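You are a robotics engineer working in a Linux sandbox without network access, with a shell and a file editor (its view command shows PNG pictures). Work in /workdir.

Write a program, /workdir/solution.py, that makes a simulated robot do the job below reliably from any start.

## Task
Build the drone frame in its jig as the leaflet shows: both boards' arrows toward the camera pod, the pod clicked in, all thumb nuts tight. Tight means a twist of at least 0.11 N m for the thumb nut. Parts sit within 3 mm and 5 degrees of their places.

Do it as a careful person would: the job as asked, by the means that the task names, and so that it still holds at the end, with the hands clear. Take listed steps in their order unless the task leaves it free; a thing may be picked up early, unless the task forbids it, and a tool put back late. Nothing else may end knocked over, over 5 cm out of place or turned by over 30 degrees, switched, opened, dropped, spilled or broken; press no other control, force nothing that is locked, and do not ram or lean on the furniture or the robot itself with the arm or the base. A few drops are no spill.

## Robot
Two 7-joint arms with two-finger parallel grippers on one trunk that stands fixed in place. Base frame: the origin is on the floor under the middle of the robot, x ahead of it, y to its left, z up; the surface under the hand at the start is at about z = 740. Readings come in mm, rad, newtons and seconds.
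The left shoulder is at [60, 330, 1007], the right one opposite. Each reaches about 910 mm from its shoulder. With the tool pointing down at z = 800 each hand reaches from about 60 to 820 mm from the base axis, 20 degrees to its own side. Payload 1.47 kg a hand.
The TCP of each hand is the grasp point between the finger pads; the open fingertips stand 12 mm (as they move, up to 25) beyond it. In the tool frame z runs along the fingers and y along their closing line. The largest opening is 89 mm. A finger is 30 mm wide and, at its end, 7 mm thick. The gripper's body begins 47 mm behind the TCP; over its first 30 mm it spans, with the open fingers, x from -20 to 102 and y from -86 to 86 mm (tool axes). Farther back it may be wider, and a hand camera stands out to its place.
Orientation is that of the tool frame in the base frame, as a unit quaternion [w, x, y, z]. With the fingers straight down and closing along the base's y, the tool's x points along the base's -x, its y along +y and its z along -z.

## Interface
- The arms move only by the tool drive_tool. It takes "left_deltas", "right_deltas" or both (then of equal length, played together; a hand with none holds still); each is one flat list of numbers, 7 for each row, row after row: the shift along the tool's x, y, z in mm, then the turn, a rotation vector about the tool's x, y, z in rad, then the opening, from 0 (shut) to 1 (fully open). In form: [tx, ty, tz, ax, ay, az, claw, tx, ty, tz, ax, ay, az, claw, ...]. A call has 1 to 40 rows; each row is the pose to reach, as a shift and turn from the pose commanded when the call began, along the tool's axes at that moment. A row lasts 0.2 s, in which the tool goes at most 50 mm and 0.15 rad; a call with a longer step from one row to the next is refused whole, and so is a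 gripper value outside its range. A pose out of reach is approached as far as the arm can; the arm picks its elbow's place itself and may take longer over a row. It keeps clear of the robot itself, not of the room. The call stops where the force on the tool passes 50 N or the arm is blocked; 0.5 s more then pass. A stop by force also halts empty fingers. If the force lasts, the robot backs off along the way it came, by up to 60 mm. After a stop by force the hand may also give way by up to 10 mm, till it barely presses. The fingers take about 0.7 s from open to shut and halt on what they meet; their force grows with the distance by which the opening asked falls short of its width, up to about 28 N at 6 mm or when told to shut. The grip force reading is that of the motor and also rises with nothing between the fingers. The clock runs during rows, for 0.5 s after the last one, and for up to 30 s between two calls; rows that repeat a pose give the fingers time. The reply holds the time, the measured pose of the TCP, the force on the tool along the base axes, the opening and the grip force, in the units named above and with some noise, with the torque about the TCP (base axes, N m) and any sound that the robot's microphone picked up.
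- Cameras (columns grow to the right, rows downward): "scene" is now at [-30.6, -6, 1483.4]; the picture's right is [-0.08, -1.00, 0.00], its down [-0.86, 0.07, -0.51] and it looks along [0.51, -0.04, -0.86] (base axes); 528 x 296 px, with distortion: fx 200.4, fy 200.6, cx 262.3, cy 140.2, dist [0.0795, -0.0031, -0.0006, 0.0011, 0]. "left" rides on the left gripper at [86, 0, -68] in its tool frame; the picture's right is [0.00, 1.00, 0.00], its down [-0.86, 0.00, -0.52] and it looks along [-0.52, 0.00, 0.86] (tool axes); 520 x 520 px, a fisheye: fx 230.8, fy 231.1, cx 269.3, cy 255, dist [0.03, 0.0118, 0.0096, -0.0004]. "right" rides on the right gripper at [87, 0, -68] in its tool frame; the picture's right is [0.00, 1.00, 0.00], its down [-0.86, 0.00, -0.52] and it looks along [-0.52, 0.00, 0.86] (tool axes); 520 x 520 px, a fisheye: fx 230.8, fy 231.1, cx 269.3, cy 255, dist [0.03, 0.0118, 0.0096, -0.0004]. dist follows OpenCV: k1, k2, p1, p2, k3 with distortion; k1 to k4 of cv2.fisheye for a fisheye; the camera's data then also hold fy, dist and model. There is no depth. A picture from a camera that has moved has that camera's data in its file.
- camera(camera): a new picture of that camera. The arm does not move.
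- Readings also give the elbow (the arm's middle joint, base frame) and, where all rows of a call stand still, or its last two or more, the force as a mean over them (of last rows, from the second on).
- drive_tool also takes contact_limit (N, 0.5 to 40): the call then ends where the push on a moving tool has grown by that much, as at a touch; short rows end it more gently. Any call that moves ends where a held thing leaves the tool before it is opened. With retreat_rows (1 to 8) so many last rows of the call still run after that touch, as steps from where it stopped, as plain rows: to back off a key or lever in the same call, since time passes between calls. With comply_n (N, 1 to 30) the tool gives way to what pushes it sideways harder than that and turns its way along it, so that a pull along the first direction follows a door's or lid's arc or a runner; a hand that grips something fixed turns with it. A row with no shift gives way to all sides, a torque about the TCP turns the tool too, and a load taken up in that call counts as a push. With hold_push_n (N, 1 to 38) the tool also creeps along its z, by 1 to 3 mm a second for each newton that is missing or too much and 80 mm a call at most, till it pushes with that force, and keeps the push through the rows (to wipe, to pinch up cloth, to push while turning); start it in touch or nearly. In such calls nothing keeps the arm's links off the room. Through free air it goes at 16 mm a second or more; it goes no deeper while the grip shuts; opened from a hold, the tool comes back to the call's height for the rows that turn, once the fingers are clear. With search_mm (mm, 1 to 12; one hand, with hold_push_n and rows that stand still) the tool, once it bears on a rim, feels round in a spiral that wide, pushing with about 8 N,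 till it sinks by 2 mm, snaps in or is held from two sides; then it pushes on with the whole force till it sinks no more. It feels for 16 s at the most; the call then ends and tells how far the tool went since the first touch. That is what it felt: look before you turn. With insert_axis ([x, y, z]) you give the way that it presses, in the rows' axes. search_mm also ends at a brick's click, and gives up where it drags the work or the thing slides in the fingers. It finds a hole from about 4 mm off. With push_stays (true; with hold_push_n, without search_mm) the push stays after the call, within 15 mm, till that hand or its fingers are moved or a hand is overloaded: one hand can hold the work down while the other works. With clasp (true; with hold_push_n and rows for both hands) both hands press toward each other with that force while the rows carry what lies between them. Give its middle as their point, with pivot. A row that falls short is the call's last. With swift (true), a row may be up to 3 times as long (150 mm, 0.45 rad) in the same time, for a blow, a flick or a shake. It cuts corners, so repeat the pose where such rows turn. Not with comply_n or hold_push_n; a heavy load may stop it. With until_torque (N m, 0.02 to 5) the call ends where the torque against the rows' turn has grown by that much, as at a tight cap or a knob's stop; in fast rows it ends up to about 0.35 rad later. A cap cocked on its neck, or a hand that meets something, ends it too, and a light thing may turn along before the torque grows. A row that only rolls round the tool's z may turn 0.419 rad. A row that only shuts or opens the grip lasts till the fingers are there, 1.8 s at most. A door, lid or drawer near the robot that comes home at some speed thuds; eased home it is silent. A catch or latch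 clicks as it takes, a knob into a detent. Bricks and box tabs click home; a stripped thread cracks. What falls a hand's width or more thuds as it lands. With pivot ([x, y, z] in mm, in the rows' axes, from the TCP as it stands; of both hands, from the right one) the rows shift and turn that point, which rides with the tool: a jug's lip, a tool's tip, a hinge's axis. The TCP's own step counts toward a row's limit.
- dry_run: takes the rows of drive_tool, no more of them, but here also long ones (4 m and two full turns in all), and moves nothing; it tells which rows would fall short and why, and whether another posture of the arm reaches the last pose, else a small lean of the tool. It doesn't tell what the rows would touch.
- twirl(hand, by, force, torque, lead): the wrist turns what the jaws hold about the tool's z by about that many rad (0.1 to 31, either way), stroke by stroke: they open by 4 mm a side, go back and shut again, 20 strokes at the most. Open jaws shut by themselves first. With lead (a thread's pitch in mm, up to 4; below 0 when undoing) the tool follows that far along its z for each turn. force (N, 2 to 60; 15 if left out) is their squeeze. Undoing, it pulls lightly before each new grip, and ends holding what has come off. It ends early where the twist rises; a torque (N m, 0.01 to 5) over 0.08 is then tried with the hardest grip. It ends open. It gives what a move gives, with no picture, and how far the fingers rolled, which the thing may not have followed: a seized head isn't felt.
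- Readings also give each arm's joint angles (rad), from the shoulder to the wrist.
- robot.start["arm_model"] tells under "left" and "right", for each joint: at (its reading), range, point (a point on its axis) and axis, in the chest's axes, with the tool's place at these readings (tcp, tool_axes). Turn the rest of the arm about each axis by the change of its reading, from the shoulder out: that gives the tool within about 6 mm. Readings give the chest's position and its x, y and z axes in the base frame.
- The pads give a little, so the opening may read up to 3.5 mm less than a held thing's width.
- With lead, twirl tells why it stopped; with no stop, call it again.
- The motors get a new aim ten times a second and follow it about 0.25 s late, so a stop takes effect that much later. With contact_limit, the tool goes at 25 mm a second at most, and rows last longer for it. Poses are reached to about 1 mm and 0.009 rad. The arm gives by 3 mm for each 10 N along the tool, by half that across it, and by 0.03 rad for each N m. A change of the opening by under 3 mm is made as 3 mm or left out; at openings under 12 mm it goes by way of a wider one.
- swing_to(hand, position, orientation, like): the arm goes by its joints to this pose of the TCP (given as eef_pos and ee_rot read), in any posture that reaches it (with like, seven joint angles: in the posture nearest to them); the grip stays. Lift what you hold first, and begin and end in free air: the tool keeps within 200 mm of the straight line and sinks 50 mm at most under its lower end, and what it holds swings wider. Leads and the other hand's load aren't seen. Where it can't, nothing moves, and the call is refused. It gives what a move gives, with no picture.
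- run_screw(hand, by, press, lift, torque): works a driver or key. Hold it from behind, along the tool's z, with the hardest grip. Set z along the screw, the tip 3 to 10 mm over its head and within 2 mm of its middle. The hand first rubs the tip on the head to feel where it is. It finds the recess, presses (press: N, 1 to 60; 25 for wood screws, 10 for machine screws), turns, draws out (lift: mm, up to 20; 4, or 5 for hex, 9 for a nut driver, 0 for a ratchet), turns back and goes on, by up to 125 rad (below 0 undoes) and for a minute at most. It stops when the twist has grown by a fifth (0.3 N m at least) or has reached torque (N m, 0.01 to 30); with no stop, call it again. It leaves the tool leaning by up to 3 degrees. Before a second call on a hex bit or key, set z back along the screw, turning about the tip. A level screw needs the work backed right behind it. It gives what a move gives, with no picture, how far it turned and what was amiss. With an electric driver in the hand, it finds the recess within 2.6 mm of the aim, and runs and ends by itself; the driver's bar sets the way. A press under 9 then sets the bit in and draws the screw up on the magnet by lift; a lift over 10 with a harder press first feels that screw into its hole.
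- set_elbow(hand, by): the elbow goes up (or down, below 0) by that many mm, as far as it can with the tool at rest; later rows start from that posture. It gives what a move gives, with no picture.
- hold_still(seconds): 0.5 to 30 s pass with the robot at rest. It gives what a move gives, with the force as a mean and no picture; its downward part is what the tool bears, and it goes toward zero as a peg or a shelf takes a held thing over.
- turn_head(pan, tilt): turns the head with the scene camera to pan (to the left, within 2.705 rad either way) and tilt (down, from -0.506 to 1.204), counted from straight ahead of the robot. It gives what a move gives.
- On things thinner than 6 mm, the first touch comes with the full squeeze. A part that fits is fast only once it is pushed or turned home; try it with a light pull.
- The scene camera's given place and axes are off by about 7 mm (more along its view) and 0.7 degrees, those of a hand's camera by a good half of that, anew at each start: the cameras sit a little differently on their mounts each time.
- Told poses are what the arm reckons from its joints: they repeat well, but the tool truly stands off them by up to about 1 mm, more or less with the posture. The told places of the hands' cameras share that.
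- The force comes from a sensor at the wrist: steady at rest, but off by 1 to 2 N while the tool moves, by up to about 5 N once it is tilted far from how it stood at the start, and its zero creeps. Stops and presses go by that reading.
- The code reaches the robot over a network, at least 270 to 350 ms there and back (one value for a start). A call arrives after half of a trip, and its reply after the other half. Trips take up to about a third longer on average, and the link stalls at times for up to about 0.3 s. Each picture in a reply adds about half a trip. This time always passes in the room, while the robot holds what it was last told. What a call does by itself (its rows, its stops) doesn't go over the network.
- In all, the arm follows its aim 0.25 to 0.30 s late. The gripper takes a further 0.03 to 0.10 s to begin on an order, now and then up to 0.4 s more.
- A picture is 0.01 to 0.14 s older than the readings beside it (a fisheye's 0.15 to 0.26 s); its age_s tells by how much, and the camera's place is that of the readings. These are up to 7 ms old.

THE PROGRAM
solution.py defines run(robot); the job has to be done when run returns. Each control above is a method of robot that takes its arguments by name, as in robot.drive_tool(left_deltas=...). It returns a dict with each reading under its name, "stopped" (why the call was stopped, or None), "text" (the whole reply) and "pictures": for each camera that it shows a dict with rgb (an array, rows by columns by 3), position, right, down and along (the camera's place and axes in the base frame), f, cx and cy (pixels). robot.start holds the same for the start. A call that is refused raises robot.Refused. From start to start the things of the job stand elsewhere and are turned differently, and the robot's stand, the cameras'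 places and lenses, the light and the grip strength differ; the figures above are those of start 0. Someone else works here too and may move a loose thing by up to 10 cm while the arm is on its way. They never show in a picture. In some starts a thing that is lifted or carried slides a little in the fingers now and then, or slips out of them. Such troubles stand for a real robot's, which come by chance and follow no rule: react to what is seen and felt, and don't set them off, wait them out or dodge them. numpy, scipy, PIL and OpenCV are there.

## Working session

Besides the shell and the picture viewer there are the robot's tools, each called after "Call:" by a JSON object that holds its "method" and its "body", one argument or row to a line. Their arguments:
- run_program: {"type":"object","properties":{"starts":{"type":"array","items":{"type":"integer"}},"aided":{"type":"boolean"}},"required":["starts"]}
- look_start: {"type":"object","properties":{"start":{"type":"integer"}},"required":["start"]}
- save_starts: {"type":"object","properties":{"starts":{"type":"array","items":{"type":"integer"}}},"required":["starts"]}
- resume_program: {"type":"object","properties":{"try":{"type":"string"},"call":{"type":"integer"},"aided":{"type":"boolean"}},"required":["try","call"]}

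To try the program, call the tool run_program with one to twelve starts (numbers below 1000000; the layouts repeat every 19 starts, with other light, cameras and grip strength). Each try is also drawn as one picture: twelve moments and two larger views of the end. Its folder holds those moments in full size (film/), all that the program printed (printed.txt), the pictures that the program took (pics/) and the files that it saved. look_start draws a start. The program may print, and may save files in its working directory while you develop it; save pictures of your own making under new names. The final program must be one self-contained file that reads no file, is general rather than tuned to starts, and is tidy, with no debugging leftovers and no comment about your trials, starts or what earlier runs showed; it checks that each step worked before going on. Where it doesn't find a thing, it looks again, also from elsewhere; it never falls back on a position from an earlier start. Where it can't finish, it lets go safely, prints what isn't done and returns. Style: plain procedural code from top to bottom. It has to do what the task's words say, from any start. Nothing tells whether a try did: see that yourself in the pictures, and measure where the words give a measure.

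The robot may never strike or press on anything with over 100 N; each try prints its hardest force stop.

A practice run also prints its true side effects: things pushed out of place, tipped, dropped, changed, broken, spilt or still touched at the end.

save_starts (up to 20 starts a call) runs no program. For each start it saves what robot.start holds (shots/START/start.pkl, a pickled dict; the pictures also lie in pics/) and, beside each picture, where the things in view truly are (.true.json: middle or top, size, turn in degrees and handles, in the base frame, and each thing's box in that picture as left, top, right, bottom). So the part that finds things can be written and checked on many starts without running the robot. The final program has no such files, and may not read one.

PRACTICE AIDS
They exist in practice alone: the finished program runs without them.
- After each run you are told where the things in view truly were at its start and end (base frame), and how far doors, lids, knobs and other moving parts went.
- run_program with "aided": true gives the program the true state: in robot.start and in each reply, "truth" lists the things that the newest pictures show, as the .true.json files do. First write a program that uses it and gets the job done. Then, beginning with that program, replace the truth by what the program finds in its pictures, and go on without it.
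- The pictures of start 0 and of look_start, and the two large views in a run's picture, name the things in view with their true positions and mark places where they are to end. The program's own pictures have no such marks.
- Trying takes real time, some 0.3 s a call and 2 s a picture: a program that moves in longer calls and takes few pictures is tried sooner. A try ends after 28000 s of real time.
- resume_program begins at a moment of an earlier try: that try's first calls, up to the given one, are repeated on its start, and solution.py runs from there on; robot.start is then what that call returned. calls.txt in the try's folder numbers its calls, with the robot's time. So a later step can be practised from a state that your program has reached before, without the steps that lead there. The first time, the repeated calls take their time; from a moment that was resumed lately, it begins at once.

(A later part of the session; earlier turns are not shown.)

```bash
cd /workdir && ls dev runs && wc -l dev/s[0-9]_*.py && cat dev/s1_head.py dev/s2_shapes.py
```

```text
dev:
base0.py
body.py
cal0.py
cal_left0.npy
cal_right0.npy
data.py
exp.py
exp_base.py
exp_common.py
geo.py
lg.py
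lgp.py
lib.py
log.py
m0.py
mkexp.sh
nt.sh
offline.py
old_lib.py
old_s4_motion.py
pr.sh
s1_head.py
s2_shapes.py
s3_vision.py
s4_motion.py
s5_jig.py
s6_parts.py
s7_plan.py
s8_work.py
s9_run.py
t1.py
t10.py
t11.py
t12.py
t13.py
t14.py
t15.py
t16.py
t17.py
t18.py
t19.py
t2.py
t20.py
t21.py
t22.py
t23.py
t24.py
t25.py
t26.py
t27.py
t28.py
t29.py
t3.py
t30.py
t31.py
t32.py
t33.py
t4.py
t5.py
t6.py
t7.py
t8.py
t9.py
view.py
viz.py

runs:
002_start1
003_start0
004_start0
005_start0
006_start0
007_start0
008_start0
009_start0
010_start0
011_start0
012_start0
013_start0
014_start10
014_start15
014_start5
014_start8
015_start20
015_start21
015_start23
015_start25
015_start26
015_start28
015_start30
015_start31
015_start32
015_start35
015_start36
015_start37
016_start0
016_start14
016_start3
017_start38
017_start39
017_start43
017_start48
018_start38
018_start40
019_start38
019_start39
019_start43
019_start48
020_start41
020_start42
020_start44
020_start49
   82 dev/s1_head.py
  184 dev/s2_shapes.py
  226 dev/s3_vision.py
  229 dev/s4_motion.py
  106 dev/s5_jig.py
  195 dev/s6_parts.py
  172 dev/s7_plan.py
  282 dev/s8_work.py
  159 dev/s9_run.py
 1635 total
"""Builds the drone frame in its jig, in the order of the leaflet.

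Lengths are mm, angles rad, poses 4 x 4 matrices in the base frame. A part's own frame has its
origin on its underside, z up; the jig's has its origin in the middle of the bottom plate's top
face, with x toward the pod.
"""
import cv2
import numpy as np
from scipy import ndimage
from scipy.optimize import least_squares
from scipy.spatial.transform import Rotation

HANDS = ("left", "right")
SIDE = {"left": 1.0, "right": -1.0}
DEG = np.pi / 180

STATE = {}


# ---------------------------------------------------------------- poses

def frame(place=(0, 0, 0), yaw=0.0):
    pose = np.eye(4)
    pose[:2, :2] = [[np.cos(yaw), -np.sin(yaw)], [np.sin(yaw), np.cos(yaw)]]
    pose[:3, 3] = place
    return pose


def twist(step):
    """The pose made by a shift and a rotation vector, given as six numbers."""
    pose = frame(step[:3])
    pose[:3, :3] = Rotation.from_rotvec(np.array(step[3:6], float)).as_matrix()
    return pose


def untwist(pose):
    return np.r_[pose[:3, 3], Rotation.from_matrix(pose[:3, :3]).as_rotvec()]


def inverse(pose):
    back = np.eye(4)
    back[:3, :3] = pose[:3, :3].T
    back[:3, 3] = -pose[:3, :3].T @ pose[:3, 3]
    return back


def carry(pose, points):
    return np.asarray(points, float) @ pose[:3, :3].T + pose[:3, 3]


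def shifted(pose, shift):
    return frame(shift) @ pose


def yaw_of(pose):
    return np.arctan2(pose[1, 0], pose[0, 0])


def tilt_of(pose):
    return np.arccos(min(1.0, abs(pose[2, 2])))


def wrap(angle):
    return (angle + np.pi) % (2 * np.pi) - np.pi


def unit(vectors):
    vectors = np.asarray(vectors, float)
    return vectors / (np.linalg.norm(vectors, axis=-1, keepdims=True) + 1e-12)


def apart(a, b):
    """The level distance between two places."""
    return np.hypot(a[0] - b[0], a[1] - b[1])


FLIP = np.diag([-1.0, 1.0, -1.0, 1.0])


def tool_at(place, yaw, pitch=0.0):
    """The tool pointing down with its camera looking toward yaw; pitch leans the fingers that way."""
    return frame(place, yaw) @ twist([0, 0, 0, 0, -pitch, 0]) @ FLIP


# ---------------------------------------------------------------- shapes of the kit

# What an edge is told by: either of two weightings of red, green and blue that give more inside than outside.
LIGHT, DARK, YELLOW = (0.33, 0.33, 0.33), (-0.33, -0.33, -0.33), (0.5, 0.5, -1.0)
TONES = {
    "any": [LIGHT, DARK], "dark": [DARK] * 2, "light": [LIGHT] * 2, "yellow": [YELLOW] * 2, "gold": [YELLOW, LIGHT],
    "blue": [(-1.0, 0.0, 1.0)] * 2, "orange": [(1.0, -0.3, -0.7)] * 2, "purple": [(0.4, -1.0, 0.6)] * 2,
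    "red": [(1.0, -0.6, -0.4)] * 2,
}
OUTER, INNER = 47.0, 21.57      # how far the long and the short bolts stand from the middle
DIAGONALS = np.pi / 4 + np.arange(4) * np.pi / 2


def polar(radius, angle):
    return np.stack([radius * np.cos(angle), radius * np.sin(angle)], -1)


def circle(radius, centre=(0, 0), count=32):
    return polar(radius, np.arange(count) * 2 * np.pi / count) + centre


def box(x0, x1, y0, y1):
    return np.array([[x0, y0], [x1, y0], [x1, y1], [x0, y1]], float)


def mirrored(half):
    """The closed outline whose half at y > 0 is given from front to rear."""
    half = np.array(half, float)
    return np.vstack([half, half[::-1] * [1, -1]])


def at_height(points, z):
    return np.c_[points, np.full(len(points), float(z))]


def turned(points, angle):
    return carry(frame(yaw=angle), at_height(points, 0))[:, :2]


def rim(outline, z, tone, depth=0.0, step=2.0, margin=0.0):
    """Points along a level outline (anticlockwise) that tops a wall of this depth."""
    ends = np.roll(outline, -1, 0)
    lengths = np.linalg.norm(ends - outline, axis=1)
    total = np.r_[0, np.cumsum(lengths)]
    count = max(10, int(total[-1] / step))
    along = (np.arange(count) + 0.5) * total[-1] / count
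    side = np.searchsorted(total, along) - 1
    keep = (along - total[side] >= margin) & (total[side + 1] - along >= margin)
    along, side = along[keep], side[keep]
    way = unit(ends - outline)[side]
    points = outline[side] + way * (along - total[side])[:, None]
    return {"point": at_height(points, z), "way": at_height(way, 0), "depth": depth, "tone": tone}


def drum(radius, z0, z1, centre=(0, 0)):
    return np.vstack([at_height(circle(radius, centre), z) for z in (z0, z1)])


def brick(x0, x1, y0, y1, z0, z1):
    return np.vstack([at_height(box(x0, x1, y0, y1), z) for z in (z0, z1)])


def lobe(angle, start, end):
    """The outline of the ear of a plate round a long bolt, between two points on its flanks."""
    arc = polar(9.0, np.linspace(-np.pi / 2, np.pi / 2, 13)) + [OUTER, 0]
    return turned(np.vstack([[start, -9], arc, [end, 9]]), angle)


def corner(x, y, radius, start):
    return polar(radius, start + np.linspace(0, np.pi / 2, 5)) + [x, y]


def jig_shape():
    pads = [rim(turned(box(120, 150, -15, 15), a), 0, "blue", step=3, margin=2) for a in DIAGONALS]
    return {"rims": pads, "solids": []}


def bottom_shape():
    half = np.vstack([corner(103, 16, 5, 0), lobe(DIAGONALS[0], 38.7, 26.4), lobe(DIAGONALS[1], 26.4, 38.7),
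                      corner(-75, 16, 5, np.pi / 2)])
    outline = rim(mirrored(half), 0, "any", depth=3.0)
    free = (outline["point"][:, 0] > -53) & (outline["point"][:, 0] < 57)
    outline.update(point=outline["point"][free], way=outline["way"][free])
    clips = [brick(47.1, 50.2, -8, 8, 1.7, 3.1), brick(103.6, 106.7, -8.8, 8.8, 1.8, 4.5),
             brick(58.1, 91.9, 18.15, 21.2, 2.6, 5.5), brick(58.1, 91.9, -21.2, -18.15, 2.6, 5.5)]
    bolts = [drum(size, 0, top, polar(radius, a)) for a in DIAGONALS for size, top, radius in ((2, 50.3, OUTER), (1.5, 30.5, INNER))]
    return {"rims": [outline], "solids": [(clip, "orange") for clip in clips] + [(bolt, "light") for bolt in bolts]}


def arm_shape():
    """The origin lies at the inner hole, x runs out to the motor."""
    outline = rim(mirrored([(104, 6.4), (50, 6.6), (35, 7.5), (-4, 7.5), (-10.8, 0.01)]), 6, "any", depth=6.0, step=1.5)
    free = outline["point"][:, 0] < 98
    outline.update(point=outline["point"][free], way=outline["way"][free])
    holes = [rim(circle(1.75), 6, "any", step=1), rim(circle(2.25, (OUTER - INNER, 0)), 6, "any", step=1)]
    return {"rims": [outline] + holes, "solids": [(drum(14.3, 13, 22.5, (113.43, 0)), "red")]}


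def middle_shape():
    outline = np.vstack([lobe(a, 26.4, 26.4) for a in DIAGONALS])
    holes = [rim(circle(size, polar(radius, a)), 3, "any", step=1) for a in DIAGONALS for size, radius in ((2.25, OUTER), (1.75, INNER))]
    return {"rims": [rim(outline, 3, "any", depth=3.0)] + holes, "solids": []}


def top_shape():
    half = np.vstack([lobe(DIAGONALS[0], 33.4, 26.4), lobe(DIAGONALS[1], 26.4, 38.7), corner(-74, 15, 6, np.pi / 2)])
    holes = [rim(circle(2.25, polar(OUTER, a)), 3, "any", step=1) for a in DIAGONALS]
    return {"rims": [rim(mirrored(half), 3, "any", depth=3.0)] + holes, "solids": []}


def board_shape(ring_tone, arrow, chip, chip_tone, z):
    rims = [rim(mirrored(arrow), z, "light", step=1.2, margin=0.8), rim(box(-chip, chip, -chip, chip), z, chip_tone, margin=1)]
    rims += [rim(circle(1.85, polar(INNER, a)), 8, "dark", step=0.9) for a in DIAGONALS]
    return {"rims": rims, "solids": [(drum(3.6, 5, 8, polar(INNER, a)), ring_tone) for a in DIAGONALS]}


def pod_shape():
    half = np.array([(-28.2, 18.3, 4.9), (-26.9, 17.9, 12.9), (20.9, 17.2, 1.3), (26.6, 14, 2.7), (27.4, 8.8, -2.5), (28.6, 10.6, 3.6),
                     (29.7, 7, 4.1), (-23.9, 16.9, 21.1), (-20.2, 16.4, 28.7), (5.8, 11.8, 41.8), (13.3, 15.6, 33.9),
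                     (14.6, 11, 35.9), (8.9, 16.3, 35), (7.3, 10, 42.8), (-16.3, 10.1, 33.7)])
    return {"rims": [], "solids": [(np.vstack([half, half * [1, -1, 1]]), "orange")]}


SHAPES = {
    "jig": jig_shape(),
    "bottom plate": bottom_shape(),
    "motor arm": arm_shape(),
    "middle plate": middle_shape(),
    "speed controller": board_shape("blue", [(9.4, 0.01), (0, 7.4), (0, 2.8), (-9, 2.8)], 11.5, "red", 7.5),
    "flight controller": board_shape("yellow", [(7, 0.01), (0, 5.7), (0, 2.1), (-6.8, 2.1)], 7.5, "dark", 6.5),
    "camera pod": pod_shape(),
    "spacer": {"rims": [rim(circle(2.3), 28, "dark", step=1)],
               "solids": [(drum(4.85, 0, 28), "purple"), (drum(5.25, 8, 20), "purple")]},
    "top plate": top_shape(),
    "thumb nut": {"rims": [rim(circle(2.0), 10.5, "dark", step=1)], "solids": [(drum(7.6, 1.5, 10.5), "gold")]},
}


# The parts in the order of the leaflet.
#   seats: their places on the frame; turns: their symmetry; entry: the height at which they meet bolts or clips;
#   floor: the fingertips' least height at the seat; middle, size: where they are in their own frame and how far they
#   extend; tall: whether they stand in a hand's way; doubt: how far off a rough pose may be; slight: the roll and
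#   pitch in degrees that pass for level; sure: how well their edges must agree with the pictures
FLAT = dict(turns=1, entry=51, middle=(0, 0, 3), tall=False, doubt=(4, 4, 6, 0.03, 0.03, 0.08), slight=(3, 3), sure=0.62)
ROUND = dict(turns=24, entry=51, size=9, tall=True, doubt=(4, 4, 1.5, 0.02, 0.02, 0), slight=(5, 5), sure=0.58)
KIT = {
    "motor arm": dict(FLAT, seats=[frame((*polar(INNER, a), 0), a) for a in DIAGONALS], floor=-2.5, middle=(60, 0, 3),
                      size=50, tall=True, doubt=(5, 5, 6, 0.1, 0.1, 0.05), slight=(9, 2)),
    "middle plate": dict(FLAT, seats=[frame((0, 0, 6))], turns=4, floor=0, size=40, sure=0.66),
    "speed controller": dict(FLAT, seats=[frame((0, 0, 9))], entry=31.5, floor=9, size=22),
    "flight controller": dict(FLAT, seats=[frame((0, 0, 17))], entry=31.5, floor=17, size=20),
    "camera pod": dict(FLAT, seats=[frame((73.8, 0, 1.5))], entry=6, floor=6, middle=(0, 0, 18), size=25, tall=True,
                       doubt=(8, 8, 4, 0.05, 0.05, 0.3)),
    "spacer": dict(ROUND, seats=[frame((*polar(OUTER, a), 9)) for a in DIAGONALS], floor=25, middle=(0, 0, 14)),
    "top plate": dict(FLAT, seats=[frame((0, 0, 37))], floor=26, size=50, sure=0.76),
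    "thumb nut": dict(ROUND, seats=[frame((*polar(OUTER, a), 43.6)) for a in DIAGONALS], floor=43, middle=(0, 0, 6)),
}


def grips(places, yaws, tips, widths, steepest=32, firm=True):
    """Ways to take a part: at these places along its x, the first the best, from these sides and with several leans.

    tips is the fingertips' height over its underside, wanted and at most; widths are that of the part, and the openings
    to take it and to let it go. Only a firm grip will do for putting it on the frame.
    """
    return [{"x": x, "yaw": yaw * DEG, "lean": lean * DEG, "tips": tips, "widths": widths, "firm": firm,
             "cost": (lean / 11) ** 2 + abs(x - places[0]) / 8}
            for x in places for yaw in yaws for lean in (0, -6, 6, -11, 11, -16, 16, -21, 21, -26, -32) if abs(lean) <= steepest]


GRIPS = {
    "motor arm": (grips((72, 80, 60, 46), (0, 180), (0.3, 3), (13.6, 26, 22))
                  + grips((30, 14), (0, 180), (0.3, 3), (15.0, 27, 23), firm=False)
                  + grips((113.43,), range(0, 360, 30), (9, 15), (28.6, 44, 40), firm=False)),
    "middle plate": grips((0,), (0,), (-4, 1.5), (56.1, 66, 64)),
    "speed controller": grips((0,), (0, 180), (-5, 2), (41.2, 54, 50)),
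    "flight controller": grips((0,), (0, 90, 180, 270), (-5, 2), (37.8, 52, 48)),
    "camera pod": grips((-3,), (0, 180), (12, 19), (32.9, 50, 46)),
    "spacer": grips((0, -8, 8), (0,), (12, 19), (10.8, 26, 20)),
    "top plate": grips((0,), (0, 180), (-5, 1.5), (56.1, 66, 64)),
    "thumb nut": grips((0, -9, 9), (0,), (1.5, 6.5), (15.5, 28, 24), steepest=16),
}
```

```bash
cd /workdir && cat dev/s3_vision.py dev/s4_motion.py
```

```text
# ---------------------------------------------------------------- pictures

MOUNT = np.eye(4)               # a hand's camera in its tool frame, as it is told
MOUNT[:3, :3] = [[0, -0.8563, -0.5165], [1, 0, 0], [0, -0.5165, 0.8563]]
MOUNT[:3, :3] = Rotation.from_matrix(MOUNT[:3, :3]).as_matrix()
MOUNT[:3, 3] = [86.55, 0, -68.0]


def tip_depth(width):
    """How far the fingertips stand beyond the TCP at this opening."""
    return np.interp(width, [0, 14, 27, 40, 54, 70, 89], [24.4, 24.9, 24.9, 24.0, 22.0, 18.3, 12.0])


def make_view(picture, hand, place, width):
    """A picture with its colours balanced on the white body of the gripper, and its camera."""
    rgb = np.asarray(picture["rgb"], np.float32)
    rows, columns = rgb.shape[:2]
    white = np.median(rgb[int(0.88 * rows):int(0.95 * rows), int(0.4 * columns):int(0.6 * columns)], (0, 1)) + 1
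    rgb = rgb * (white.mean() / white)
    level = np.percentile(rgb[int(0.15 * rows):int(0.6 * rows):4, int(0.2 * columns):int(0.8 * columns):4], 70)
    tool = frame(place)
    axes = Rotation.from_matrix(np.array([picture["right"], picture["down"], picture["along"]]).T).as_matrix()
    tool[:3, :3] = axes @ MOUNT[:3, :3].T
    return {"rgb": (rgb * (180 / max(level, 20))).astype(np.float32), "hand": hand, "width": width,
            "tool": tool, "eye": tool @ STATE[hand]["mount"],
            "f": np.array([picture["f"], picture.get("fy", picture["f"])]),
            "centre": np.array([picture["cx"], picture["cy"]]), "dist": np.array(picture["dist"], float)}


def lens(view, seen):
    """Pixels of points given in the camera's own axes."""
    off_axis = np.hypot(seen[..., 0], seen[..., 1]) + 1e-9
    angle = np.arctan2(off_axis, seen[..., 2])
    bent = angle * np.polyval(np.r_[view["dist"][::-1], 1], angle * angle)
    return seen[..., :2] * (bent / off_axis)[..., None] * view["f"] + view["centre"]


def project(view, points):
    return lens(view, carry(inverse(view["eye"]), points))


def rays(view, pixels):
    flat = (np.asarray(pixels, float) - view["centre"]) / view["f"]
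    bent = np.linalg.norm(flat, axis=-1) + 1e-9
    angle = bent
    for _ in range(10):
        angle = bent / np.polyval(np.r_[view["dist"][::-1], 1], angle * angle)
    seen = np.concatenate([flat * (np.sin(angle) / bent)[..., None], np.cos(angle)[..., None]], -1)
    return seen @ view["eye"][:3, :3].T


def on_level(view, pixels, z):
    way, origin = rays(view, pixels), view["eye"][:3, 3]
    return origin + way * ((z - origin[2]) / np.minimum(way[..., 2], -1e-3))[..., None]


def sample(image, pixels, method=cv2.INTER_CUBIC):
    pixels = np.asarray(pixels, np.float32)
    return cv2.remap(image, pixels[..., 0], pixels[..., 1], method)


def gripper_boxes(width):
    tip, half = tip_depth(width), width / 2
    boxes = [((-25, -110, -200), (46, 110, -44))]
    for sign in (1, -1):
        for x, y0, y1, z0, z1 in ((16, -0.3, 8.5, -44, tip - 1), (16, 0, 13, -44, tip - 17), (20, 2, 42, -60, tip - 38)):
            ys = sorted((sign * (half + y0), sign * (half + y1)))
            boxes.append(((-x, ys[0], z0), (x, ys[1], z1)))
    return np.array(boxes, float)


def in_sight(view, points, backdrop=False):
    """Which points are in the picture and not behind the gripper; with backdrop, nor in front of it."""
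    to_tool = inverse(view["tool"])
    origin = carry(to_tool, view["eye"][:3, 3])
    way = carry(to_tool, points) - origin
    way = np.where(np.abs(way) < 1e-6, 1e-6, way)
    seen = np.linalg.norm(project(view, points) - np.array(view["rgb"].shape[1::-1]) / 2, axis=-1) < 0.485 * len(view["rgb"])
    for low, high in gripper_boxes(view["width"]):
        first, second = (low - origin) / way, (high - origin) / way
        enter, leave = np.minimum(first, second).max(-1), np.maximum(first, second).min(-1)
        seen &= ~((enter < leave) & (leave > 0) & ((enter < 1.01) | backdrop))
    return seen


def covered(view, parts):
    """The view with a map of how high these parts, given by kind and pose, stand at each of its pixels."""
    cover = np.zeros(view["rgb"].shape[:2], np.float32)
    pieces = [carry(pose, corners) for kind, pose in parts for corners, _ in SHAPES[kind]["solids"]]
    pieces += [carry(pose, np.vstack([line["point"] for line in SHAPES[kind]["rims"]])) for kind, pose in parts if SHAPES[kind]["rims"]]
    for points in sorted(pieces, key=lambda points: points[:, 2].max()):
        cv2.fillConvexPoly(cover, cv2.convexHull(np.round(project(view, points)).astype(np.int32)), float(points[:, 2].max()))
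    return dict(view, cover=cv2.dilate(cover, np.ones((7, 7))))


def top_view(view, centre, size, scale):
    """The picture laid out on a level square round centre: its colours, and the place of each pixel."""
    steps = (np.arange(int(size / scale)) - (int(size / scale) - 1) / 2) * scale
    places = np.stack(np.broadcast_arrays(centre[0] + steps[None], centre[1] + steps[:, None], centre[2]), -1)
    return sample(view["rgb"], project(view, places)), places


# ---------------------------------------------------------------- fitting a shape to edges

def inside(hull, points):
    """How far 2D points lie within a convex anticlockwise outline."""
    way = unit(np.roll(hull, -1, 0) - hull)
    offset = points[:, None] - hull
    return (way[:, 0] * offset[..., 1] - way[:, 1] * offset[..., 0]).min(1)


def shape_edges(shape, eye):
    """The edges of a shape as seen from eye, in its own frame: points, directions, outward normals, tones."""
    pieces, hulls = [], []
    for line in shape["rims"]:
        point, out = line["point"].copy(), np.cross(line["way"], [0, 0, 1.0])
        point[np.sum(out * (eye - point), 1) > 0, 2] -= line["depth"]
        if eye[2] > line["point"][0, 2]:
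            pieces.append((point, line["way"], out, line["tone"], None))
    for number, (corners, tone) in enumerate(shape["solids"]):
        middle = corners.mean(0)
        ahead = unit(middle - eye)
        across = unit(np.cross(ahead, [0.31, 0.57, 0.76]))
        axes = np.array([across, np.cross(ahead, across), ahead])
        seen = (corners - eye) @ axes.T
        flat = seen[:, :2] / seen[:, 2:] * np.linalg.norm(middle - eye)
        order = cv2.convexHull(flat.astype(np.float32), returnPoints=False)[:, 0]
        hulls.append((axes, np.linalg.norm(middle - eye), flat[order], middle))
        start, end = corners[order], corners[np.roll(order, -1)]
        total = np.r_[0, np.cumsum(np.linalg.norm(flat[np.roll(order, -1)] - flat[order], axis=1))]
        along = np.arange(0.5, total[-1], 1.3)
        side = np.searchsorted(total, along) - 1
        way = (end - start)[side]
        point = start[side] + way * ((along - total[side]) / np.diff(total)[side])[:, None]
        out = unit(np.cross(way, point - eye))
        pieces.append((point, unit(way), out * np.sign(np.sum(out * (point - middle), 1))[:, None], tone, number))
    result = []
    for point, way, out, tone, own in pieces:
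        keep = np.ones(len(point), bool)
        for number, (axes, distance, hull, middle) in enumerate(hulls):
            seen = (point - eye) @ axes.T
            if number != own and (own is not None or tone == "any"):
                keep &= inside(hull, seen[:, :2] / np.maximum(seen[:, 2:], 1) * distance) < -0.3
        result.append((point[keep], way[keep], out[keep], np.full(keep.sum(), tone, "U8")))
    return [np.concatenate(column) for column in zip(*result)]


def find_edges(view, shape, pose, reach):
    """For the visible edge points of a shape at pose: where the picture has that edge, within reach pixels."""
    point, way, out, tone = shape_edges(shape, carry(inverse(pose), view["eye"][:3, 3]))
    keep = in_sight(view, carry(pose, point), tone == "any") & in_sight(view, carry(pose, point + 1.5 * out), tone == "any")
    if "cover" in view and len(point):
        keep &= carry(pose, point)[:, 2] > sample(view["cover"], project(view, carry(pose, point))[None], cv2.INTER_NEAREST)[0]
    point, way, out, tone = point[keep], way[keep], out[keep], tone[keep]
    pixel = project(view, carry(pose, point))
    tangent = unit(project(view, carry(pose, point + 0.1 * way)) - pixel)
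    normal = tangent[:, ::-1] * [1, -1]
    normal *= np.sign(np.sum(normal * (project(view, carry(pose, point + 0.1 * out)) - pixel), 1))[:, None]
    if not len(point):
        return {"point": point, "pixel": pixel, "normal": normal, "found": np.zeros(0, bool), "tone": tone, "strength": np.zeros(0)}
    steps = np.arange(-reach - 2.5, reach + 2.6, 0.5)
    line = pixel[:, None] + steps[:, None] * normal[:, None]
    colours = sum(sample(view["rgb"], line + side * tangent[:, None]) for side in (-0.8, 0, 0.8)) / 3
    profiles = np.einsum("nsc,nkc->nsk", colours, np.array([TONES[t] for t in tone]))
    fall = np.max(-5 * ndimage.gaussian_filter1d(profiles, 1.4, axis=1, order=1, mode="nearest")[:, 4:-4], 2)
    fall *= (tone != "orange")[:, None] | (profiles[:, 8:, 0] < 0.5 * profiles[:, :-8, 0])
    steps = steps[4:-4]
    peak = (fall[:, 1:-1] >= fall[:, :-2]) & (fall[:, 1:-1] > fall[:, 2:])
    merit = np.sqrt(np.maximum(fall[:, 1:-1], 0)) * peak / (1 + (steps[1:-1] / (1.2 * reach)) ** 2)
    rows, best = np.arange(len(point)), merit.argmax(1) + 1
    before, top, after = fall[rows, best - 1], fall[rows, best], fall[rows, best + 1]
    offset = steps[best] + np.clip(0.25 * (before - after) / np.minimum(before - 2 * top + after, -1e-6), -0.5, 0.5)
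    return {"point": point, "pixel": pixel + offset[:, None] * normal, "normal": normal, "tone": tone,
            "found": (merit.max(1) > 0) & (top > 9), "strength": top}


def misfit(view, edges, pose):
    """How many pixels each edge point of a shape at pose lies off the edge found for it."""
    return np.sum((project(view, carry(pose, edges["point"])) - edges["pixel"]) * edges["normal"], 1)


def weighted_misfit(view, edges, pose):
    return misfit(view, edges, pose) * edges["found"] * np.clip(edges["strength"] / 30, 0.3, 1)


def robust_solve(residuals, start, spread, scale):
    """The numbers that make the residuals small, outliers aside, and stay near zero by their spread."""
    values, spread = np.array(start, float), np.array(spread, float)
    free = np.flatnonzero(spread > 0)
    for _ in range(4):
        now = residuals(values)
        slopes = np.stack([(residuals(values + 1e-4 * np.eye(len(values))[i]) - now) / 1e-4 for i in free], 1)
        weight = 1 / (1 + (now / scale) ** 2) ** 2 / (scale + 0.3) ** 2
        normal = slopes.T @ (slopes * weight[:, None]) + np.diag(spread[free] ** -2)
        values[free] -= np.linalg.solve(normal, slopes.T @ (weight * now) + values[free] / spread[free] ** 2)
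    return values


def agreement(views, shape, pose):
    """The share of the shape's visible edge points that lie on an edge in the pictures, and their number."""
    hits = []
    for view in views:
        edges = find_edges(view, shape, pose, 2.0)
        hits.append(edges["found"] & (np.abs(misfit(view, edges, pose)) < 0.9))
    hits = np.concatenate(hits)
    return hits.sum() / max(len(hits), 1), len(hits)


def fit(views, shape, guess, spread, reaches=(6, 4, 2.5, 1.5), axes=None):
    """The pose near guess at which the shape lies on the pictures' edges.

    spread is the doubt in the guess along and about the shape's own axes, or the given ones.
    """
    axes = twist(untwist(guess if axes is None else axes))
    rest, step = inverse(axes) @ guess, np.zeros(6)
    for reach in reaches:
        edges = [find_edges(view, shape, axes @ twist(step) @ rest, reach) for view in views]

        def residuals(values):
            pose = axes @ twist(values) @ rest
            return np.concatenate([weighted_misfit(view, found, pose) for view, found in zip(views, edges)])

        step = robust_solve(residuals, step, spread, 0.5 * reach)
    return twist(untwist(axes @ twist(step) @ rest))


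# ---------------------------------------------------------------- moving

OPEN = 88.7                     # the largest opening
TABLE = 740.0
TRAVEL = TABLE + 125            # the TCP's height on the way: what it holds clears all on the table
WRIST = 247.0                   # from the TCP back to the wrist
REACH = 709.0                   # from the shoulder to the wrist
UPRIGHT = 445.0                 # how far out the wrist is when the upper arm stands upright
WRIST_STOP = 16 * DEG           # kept free at both ends of the wrist's one turn


class GiveUp(Exception):
    """The job cannot be finished; the text says why."""


def begin(robot):
    STATE.clear()
    STATE.update(robot=robot, reading=robot.start, heard="", mounted=[], loose={kind: [] for kind in KIT}, failed=[], held=None)
    chest, axes = np.array(robot.start["chest position"]), np.array(robot.start["chest axes"])
    for hand in HANDS:
        STATE[hand] = {"aim": tool_pose(hand), "samples": 1, "opening": min(OPEN, width_of(hand)), "mount": MOUNT.copy(),
                       "shoulder": chest + np.array(robot.start["arm_model"][hand]["point"][0]) @ axes, "parked": False}


def call(name, **arguments):
    STATE["reading"] = getattr(STATE["robot"], name)(**arguments)
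    STATE["heard"] += str(STATE["reading"].get("heard", ""))
    return STATE["reading"]


def tool_pose(hand):
    w, x, y, z = STATE["reading"][hand + "_ee_rot"]
    pose = frame(STATE["reading"][hand + "_eef_pos"])
    pose[:3, :3] = Rotation.from_quat([x, y, z, w]).as_matrix()
    return pose


def width_of(hand):
    return STATE["reading"][hand + "_gripper_width"]


def force_on(hand):
    return np.array(STATE["reading"][hand + "_contact_force"], float)


def wrist_of(tool):
    return tool[:3, 3] - WRIST * tool[:3, 2]


def bearing(hand, place):
    way = place - STATE[hand]["shoulder"]
    return np.arctan2(way[1], way[0])


def heading_of(tool):
    return yaw_of(tool @ FLIP)


def turn_of(hand, tool):
    """How far the wrist is wound at this pose, from 0 at one of its stops to a full turn at the other."""
    return SIDE[hand] * (heading_of(tool) - bearing(hand, wrist_of(tool))) % (2 * np.pi)


def turn_now(hand):
    joint = STATE["reading"][hand + "_joint angles"][6] + np.pi
    return joint + wrap(turn_of(hand, STATE[hand]["aim"]) - joint)


def stretch(hand, tool):
    return np.linalg.norm(wrist_of(tool) - STATE[hand]["shoulder"])


def within_reach(hand, tool):
    return 230 < stretch(hand, tool) < REACH and WRIST_STOP < turn_of(hand, tool) < 2 * np.pi - WRIST_STOP


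def raised(tool, height=TRAVEL):
    return shifted(tool, (0, 0, max(0.0, height - tool[2, 3])))


def wound(hand, place, turn, pitch=0.0):
    """The tool pointing down at place, with the wrist wound by turn."""
    return tool_at(place, bearing(hand, np.array(place, float)) + SIDE[hand] * turn, pitch)


def drive(hand, path, opening=None, **options):
    """Plays poses as the rows of one call, with one opening or one for each. True if they ran to the end."""
    arm = STATE[hand]
    openings = np.broadcast_to(arm["opening"] if opening is None else opening, len(path))
    back, arm["opening"] = inverse(arm["aim"]), openings[-1]
    rows = [float(value) for pose, gap in zip(path, openings) for value in (*untwist(back @ pose), min(gap / OPEN, 1))]
    stopped = call("drive_tool", **{hand + "_deltas": rows}, **options)["stopped"]
    now = tool_pose(hand)
    if stopped and "line" in stopped:
        poses = [arm["aim"]] + path
        poses = [pose for start, end in zip(poses, poses[1:]) for pose in line(start, end, 0.25)]
        arm["aim"] = min(poses, key=lambda pose: np.linalg.norm(untwist(inverse(pose) @ now) * [1, 1, 1, 50, 50, 50]))
        arm["samples"] = 1
    elif stopped or "hold_push_n" in options:
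        arm.update(aim=now, samples=1)
    else:
        arm["aim"] = path[-1]
    return not stopped


def line(start, end, step):
    """Poses from start to end, the short way round, at most step mm apart."""
    turn = untwist(inverse(start) @ end)[3:]
    count = int(max(1, np.ceil(np.linalg.norm(end[:3, 3] - start[:3, 3]) / step), np.ceil(np.linalg.norm(turn) / 0.14)))
    path = [start @ twist(np.r_[0, 0, 0, turn * i / count]) for i in range(1, count + 1)]
    for i, pose in enumerate(path):
        pose[:3, 3] = start[:3, 3] + (end[:3, 3] - start[:3, 3]) * (i + 1) / count
    return path


def roll(start, angle, step=0.41, sink=0.0):
    """Poses that roll the tool round its z by angle, sinking along it by so much in all."""
    count = int(np.ceil(abs(angle) / step))
    return [start @ twist(np.array([0, 0, sink, 0, 0, angle]) * i / count) for i in range(1, count + 1)]


def go(hand, target, opening=None, step=45.0, rest=0, **options):
    return drive(hand, line(STATE[hand]["aim"], target, step) + [target] * rest, opening, **options)


def crossing(hand, start, end, turn):
    """Poses from start, where the wrist is wound by turn, to end, without passing the wrist's stops."""
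    swing = wrap(bearing(hand, wrist_of(end)) - bearing(hand, wrist_of(start))) + SIDE[hand] * (turn_of(hand, end) - turn)
    count = int(max(1, np.ceil(np.linalg.norm(end[:3, 3] - start[:3, 3]) / 47)))
    spare = np.sign(swing) * max(0.0, abs(swing) - 0.13 * count)
    before, after = [], []
    if abs(spare) > 0.3 and tilt_of(start) < 0.02 and (start[0, 3] < end[0, 3] or tilt_of(end) >= 0.02):
        before = roll(start, -spare)
        start, swing = before[-1], swing - spare
    elif abs(spare) > 0.3 and tilt_of(end) < 0.02:
        end, swing = end @ twist([0, 0, 0, 0, 0, spare]), swing - spare
        after = roll(end, -spare)
    swing += wrap(heading_of(end) - heading_of(start) - swing)
    leans = [untwist(frame(yaw=-heading_of(pose)) @ pose @ FLIP)[3:] for pose in (start, end)]
    count = int(max(count, np.ceil((abs(swing) + np.linalg.norm(leans[1] - leans[0])) / 0.145)))
    path = [frame(start[:3, 3] + (end[:3, 3] - start[:3, 3]) * part, heading_of(start) + swing * part)
            @ twist(np.r_[0, 0, 0, leans[0] + (leans[1] - leans[0]) * part]) @ FLIP for part in np.arange(1, count + 1) / count]
    return before + path + after


def route(hand, target):
    """Poses that lead to target: straight up to the travelling height, across, and straight down."""
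    start = STATE[hand]["aim"]
    if apart(start[:3, 3], target[:3, 3]) < 12 and abs(turn_of(hand, target) - turn_now(hand)) < 0.15:
        return line(start, target, 30)
    top, over = raised(start), raised(target)
    rise = line(start, top, 30) if top[2, 3] > start[2, 3] + 1 else []
    fall = line(over, target, 30) if over[2, 3] > target[2, 3] + 1 else []
    return rise + crossing(hand, top if rise else start, over if fall else target, turn_now(hand)) + fall


def arrived(hand):
    """Corrects the record of the commanded pose by the reading in free air. True if the two were close."""
    arm = STATE[hand]
    off = untwist(inverse(arm["aim"]) @ tool_pose(hand))
    close = np.linalg.norm(off[:3]) < 2.2 and np.linalg.norm(off[3:]) < 0.02
    arm["samples"] = arm["samples"] + 1 if close else 1
    arm["aim"] = arm["aim"] @ twist(off / arm["samples"])
    return close


def swing(hand, target):
    """Takes the arm by its joints to well above target, with its elbow upright. False if it finds no way."""
    over = raised(target, TRAVEL + 50)
    x, y, z, w = Rotation.from_matrix(over[:3, :3]).as_quat()
    out = apart(wrist_of(over), STATE[hand]["shoulder"]) - UPRIGHT
    like = [-SIDE[hand] * bearing(hand, wrist_of(over)), out / 300, 0, 2.2 - out / 260, 0, 0.95, turn_of(hand, over) - np.pi]
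    if STATE[hand]["aim"][2, 3] < TRAVEL + 45:
        go(hand, raised(STATE[hand]["aim"], TRAVEL + 50), step=30)
    try:
        call("swing_to", hand=hand, position=over[:3, 3].tolist(), orientation=[w, x, y, z], like=[float(v) for v in like])
    except STATE["robot"].Refused:
        note('swing refused', hand, np.array(STATE['reading'][hand + '_joint angles']))  # dev
        return False
    STATE[hand].update(aim=tool_pose(hand), samples=1)
    return True


def straighten(hand, target):
    """Brings an arm whose elbow has drifted aside back upright on its way to target, if need be from a plain posture."""
    if not swing(hand, target):
        shoulder, now = STATE[hand]["shoulder"], STATE[hand]["aim"]
        place = (*shoulder[:2] + polar(UPRIGHT, bearing(hand, now[:3, 3])), TRAVEL + 50)
        drive(hand, route(hand, wound(hand, place, turn_now(hand)))[:40])
        call("set_elbow", hand=hand, by=300)
        swing(hand, tool_pose(hand))


def fly(hand, target, opening=None):
    """Takes the tool to target through free air. True if it got there and no stop came between."""
    STATE[hand]["parked"] = False
    joints = STATE["reading"][hand + "_joint angles"]
    far = apart(STATE[hand]["aim"][:3, 3], target[:3, 3]) > 120
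    drifted = far and not STATE["held"] and (abs(joints[2]) > 0.6 or abs(joints[4]) > 0.45)
    for attempt in range(4):
        if attempt == 2 or (attempt == 0 and drifted):
            straighten(hand, target)
        path = route(hand, target) + [target] * 2
        if not all(drive(hand, path[i:i + 40], opening) for i in range(0, len(path), 40)):
            return False
        if arrived(hand):
            return True
        note('not arrived', hand, pp(target), pp(tool_pose(hand)), np.array(STATE['reading'][hand + '_joint angles']))  # dev
    return False


def park(hand):
    """Takes a hand out of the other one's way."""
    if not STATE[hand]["parked"]:
        place = STATE[hand]["shoulder"] + [330, SIDE[hand] * 170, -40]
        fly(hand, wound(hand, place, np.clip(turn_now(hand), 1.0, 5.2)))
        STATE[hand]["parked"] = True


def use(hand):
    park(HANDS[1 - HANDS.index(hand)])


def look(hand):
    call("hold_still", seconds=0.5)
    picture = STATE["robot"].camera(camera=hand)["pictures"][hand]
    return make_view(picture, hand, tool_pose(hand)[:3, 3], width_of(hand))
```

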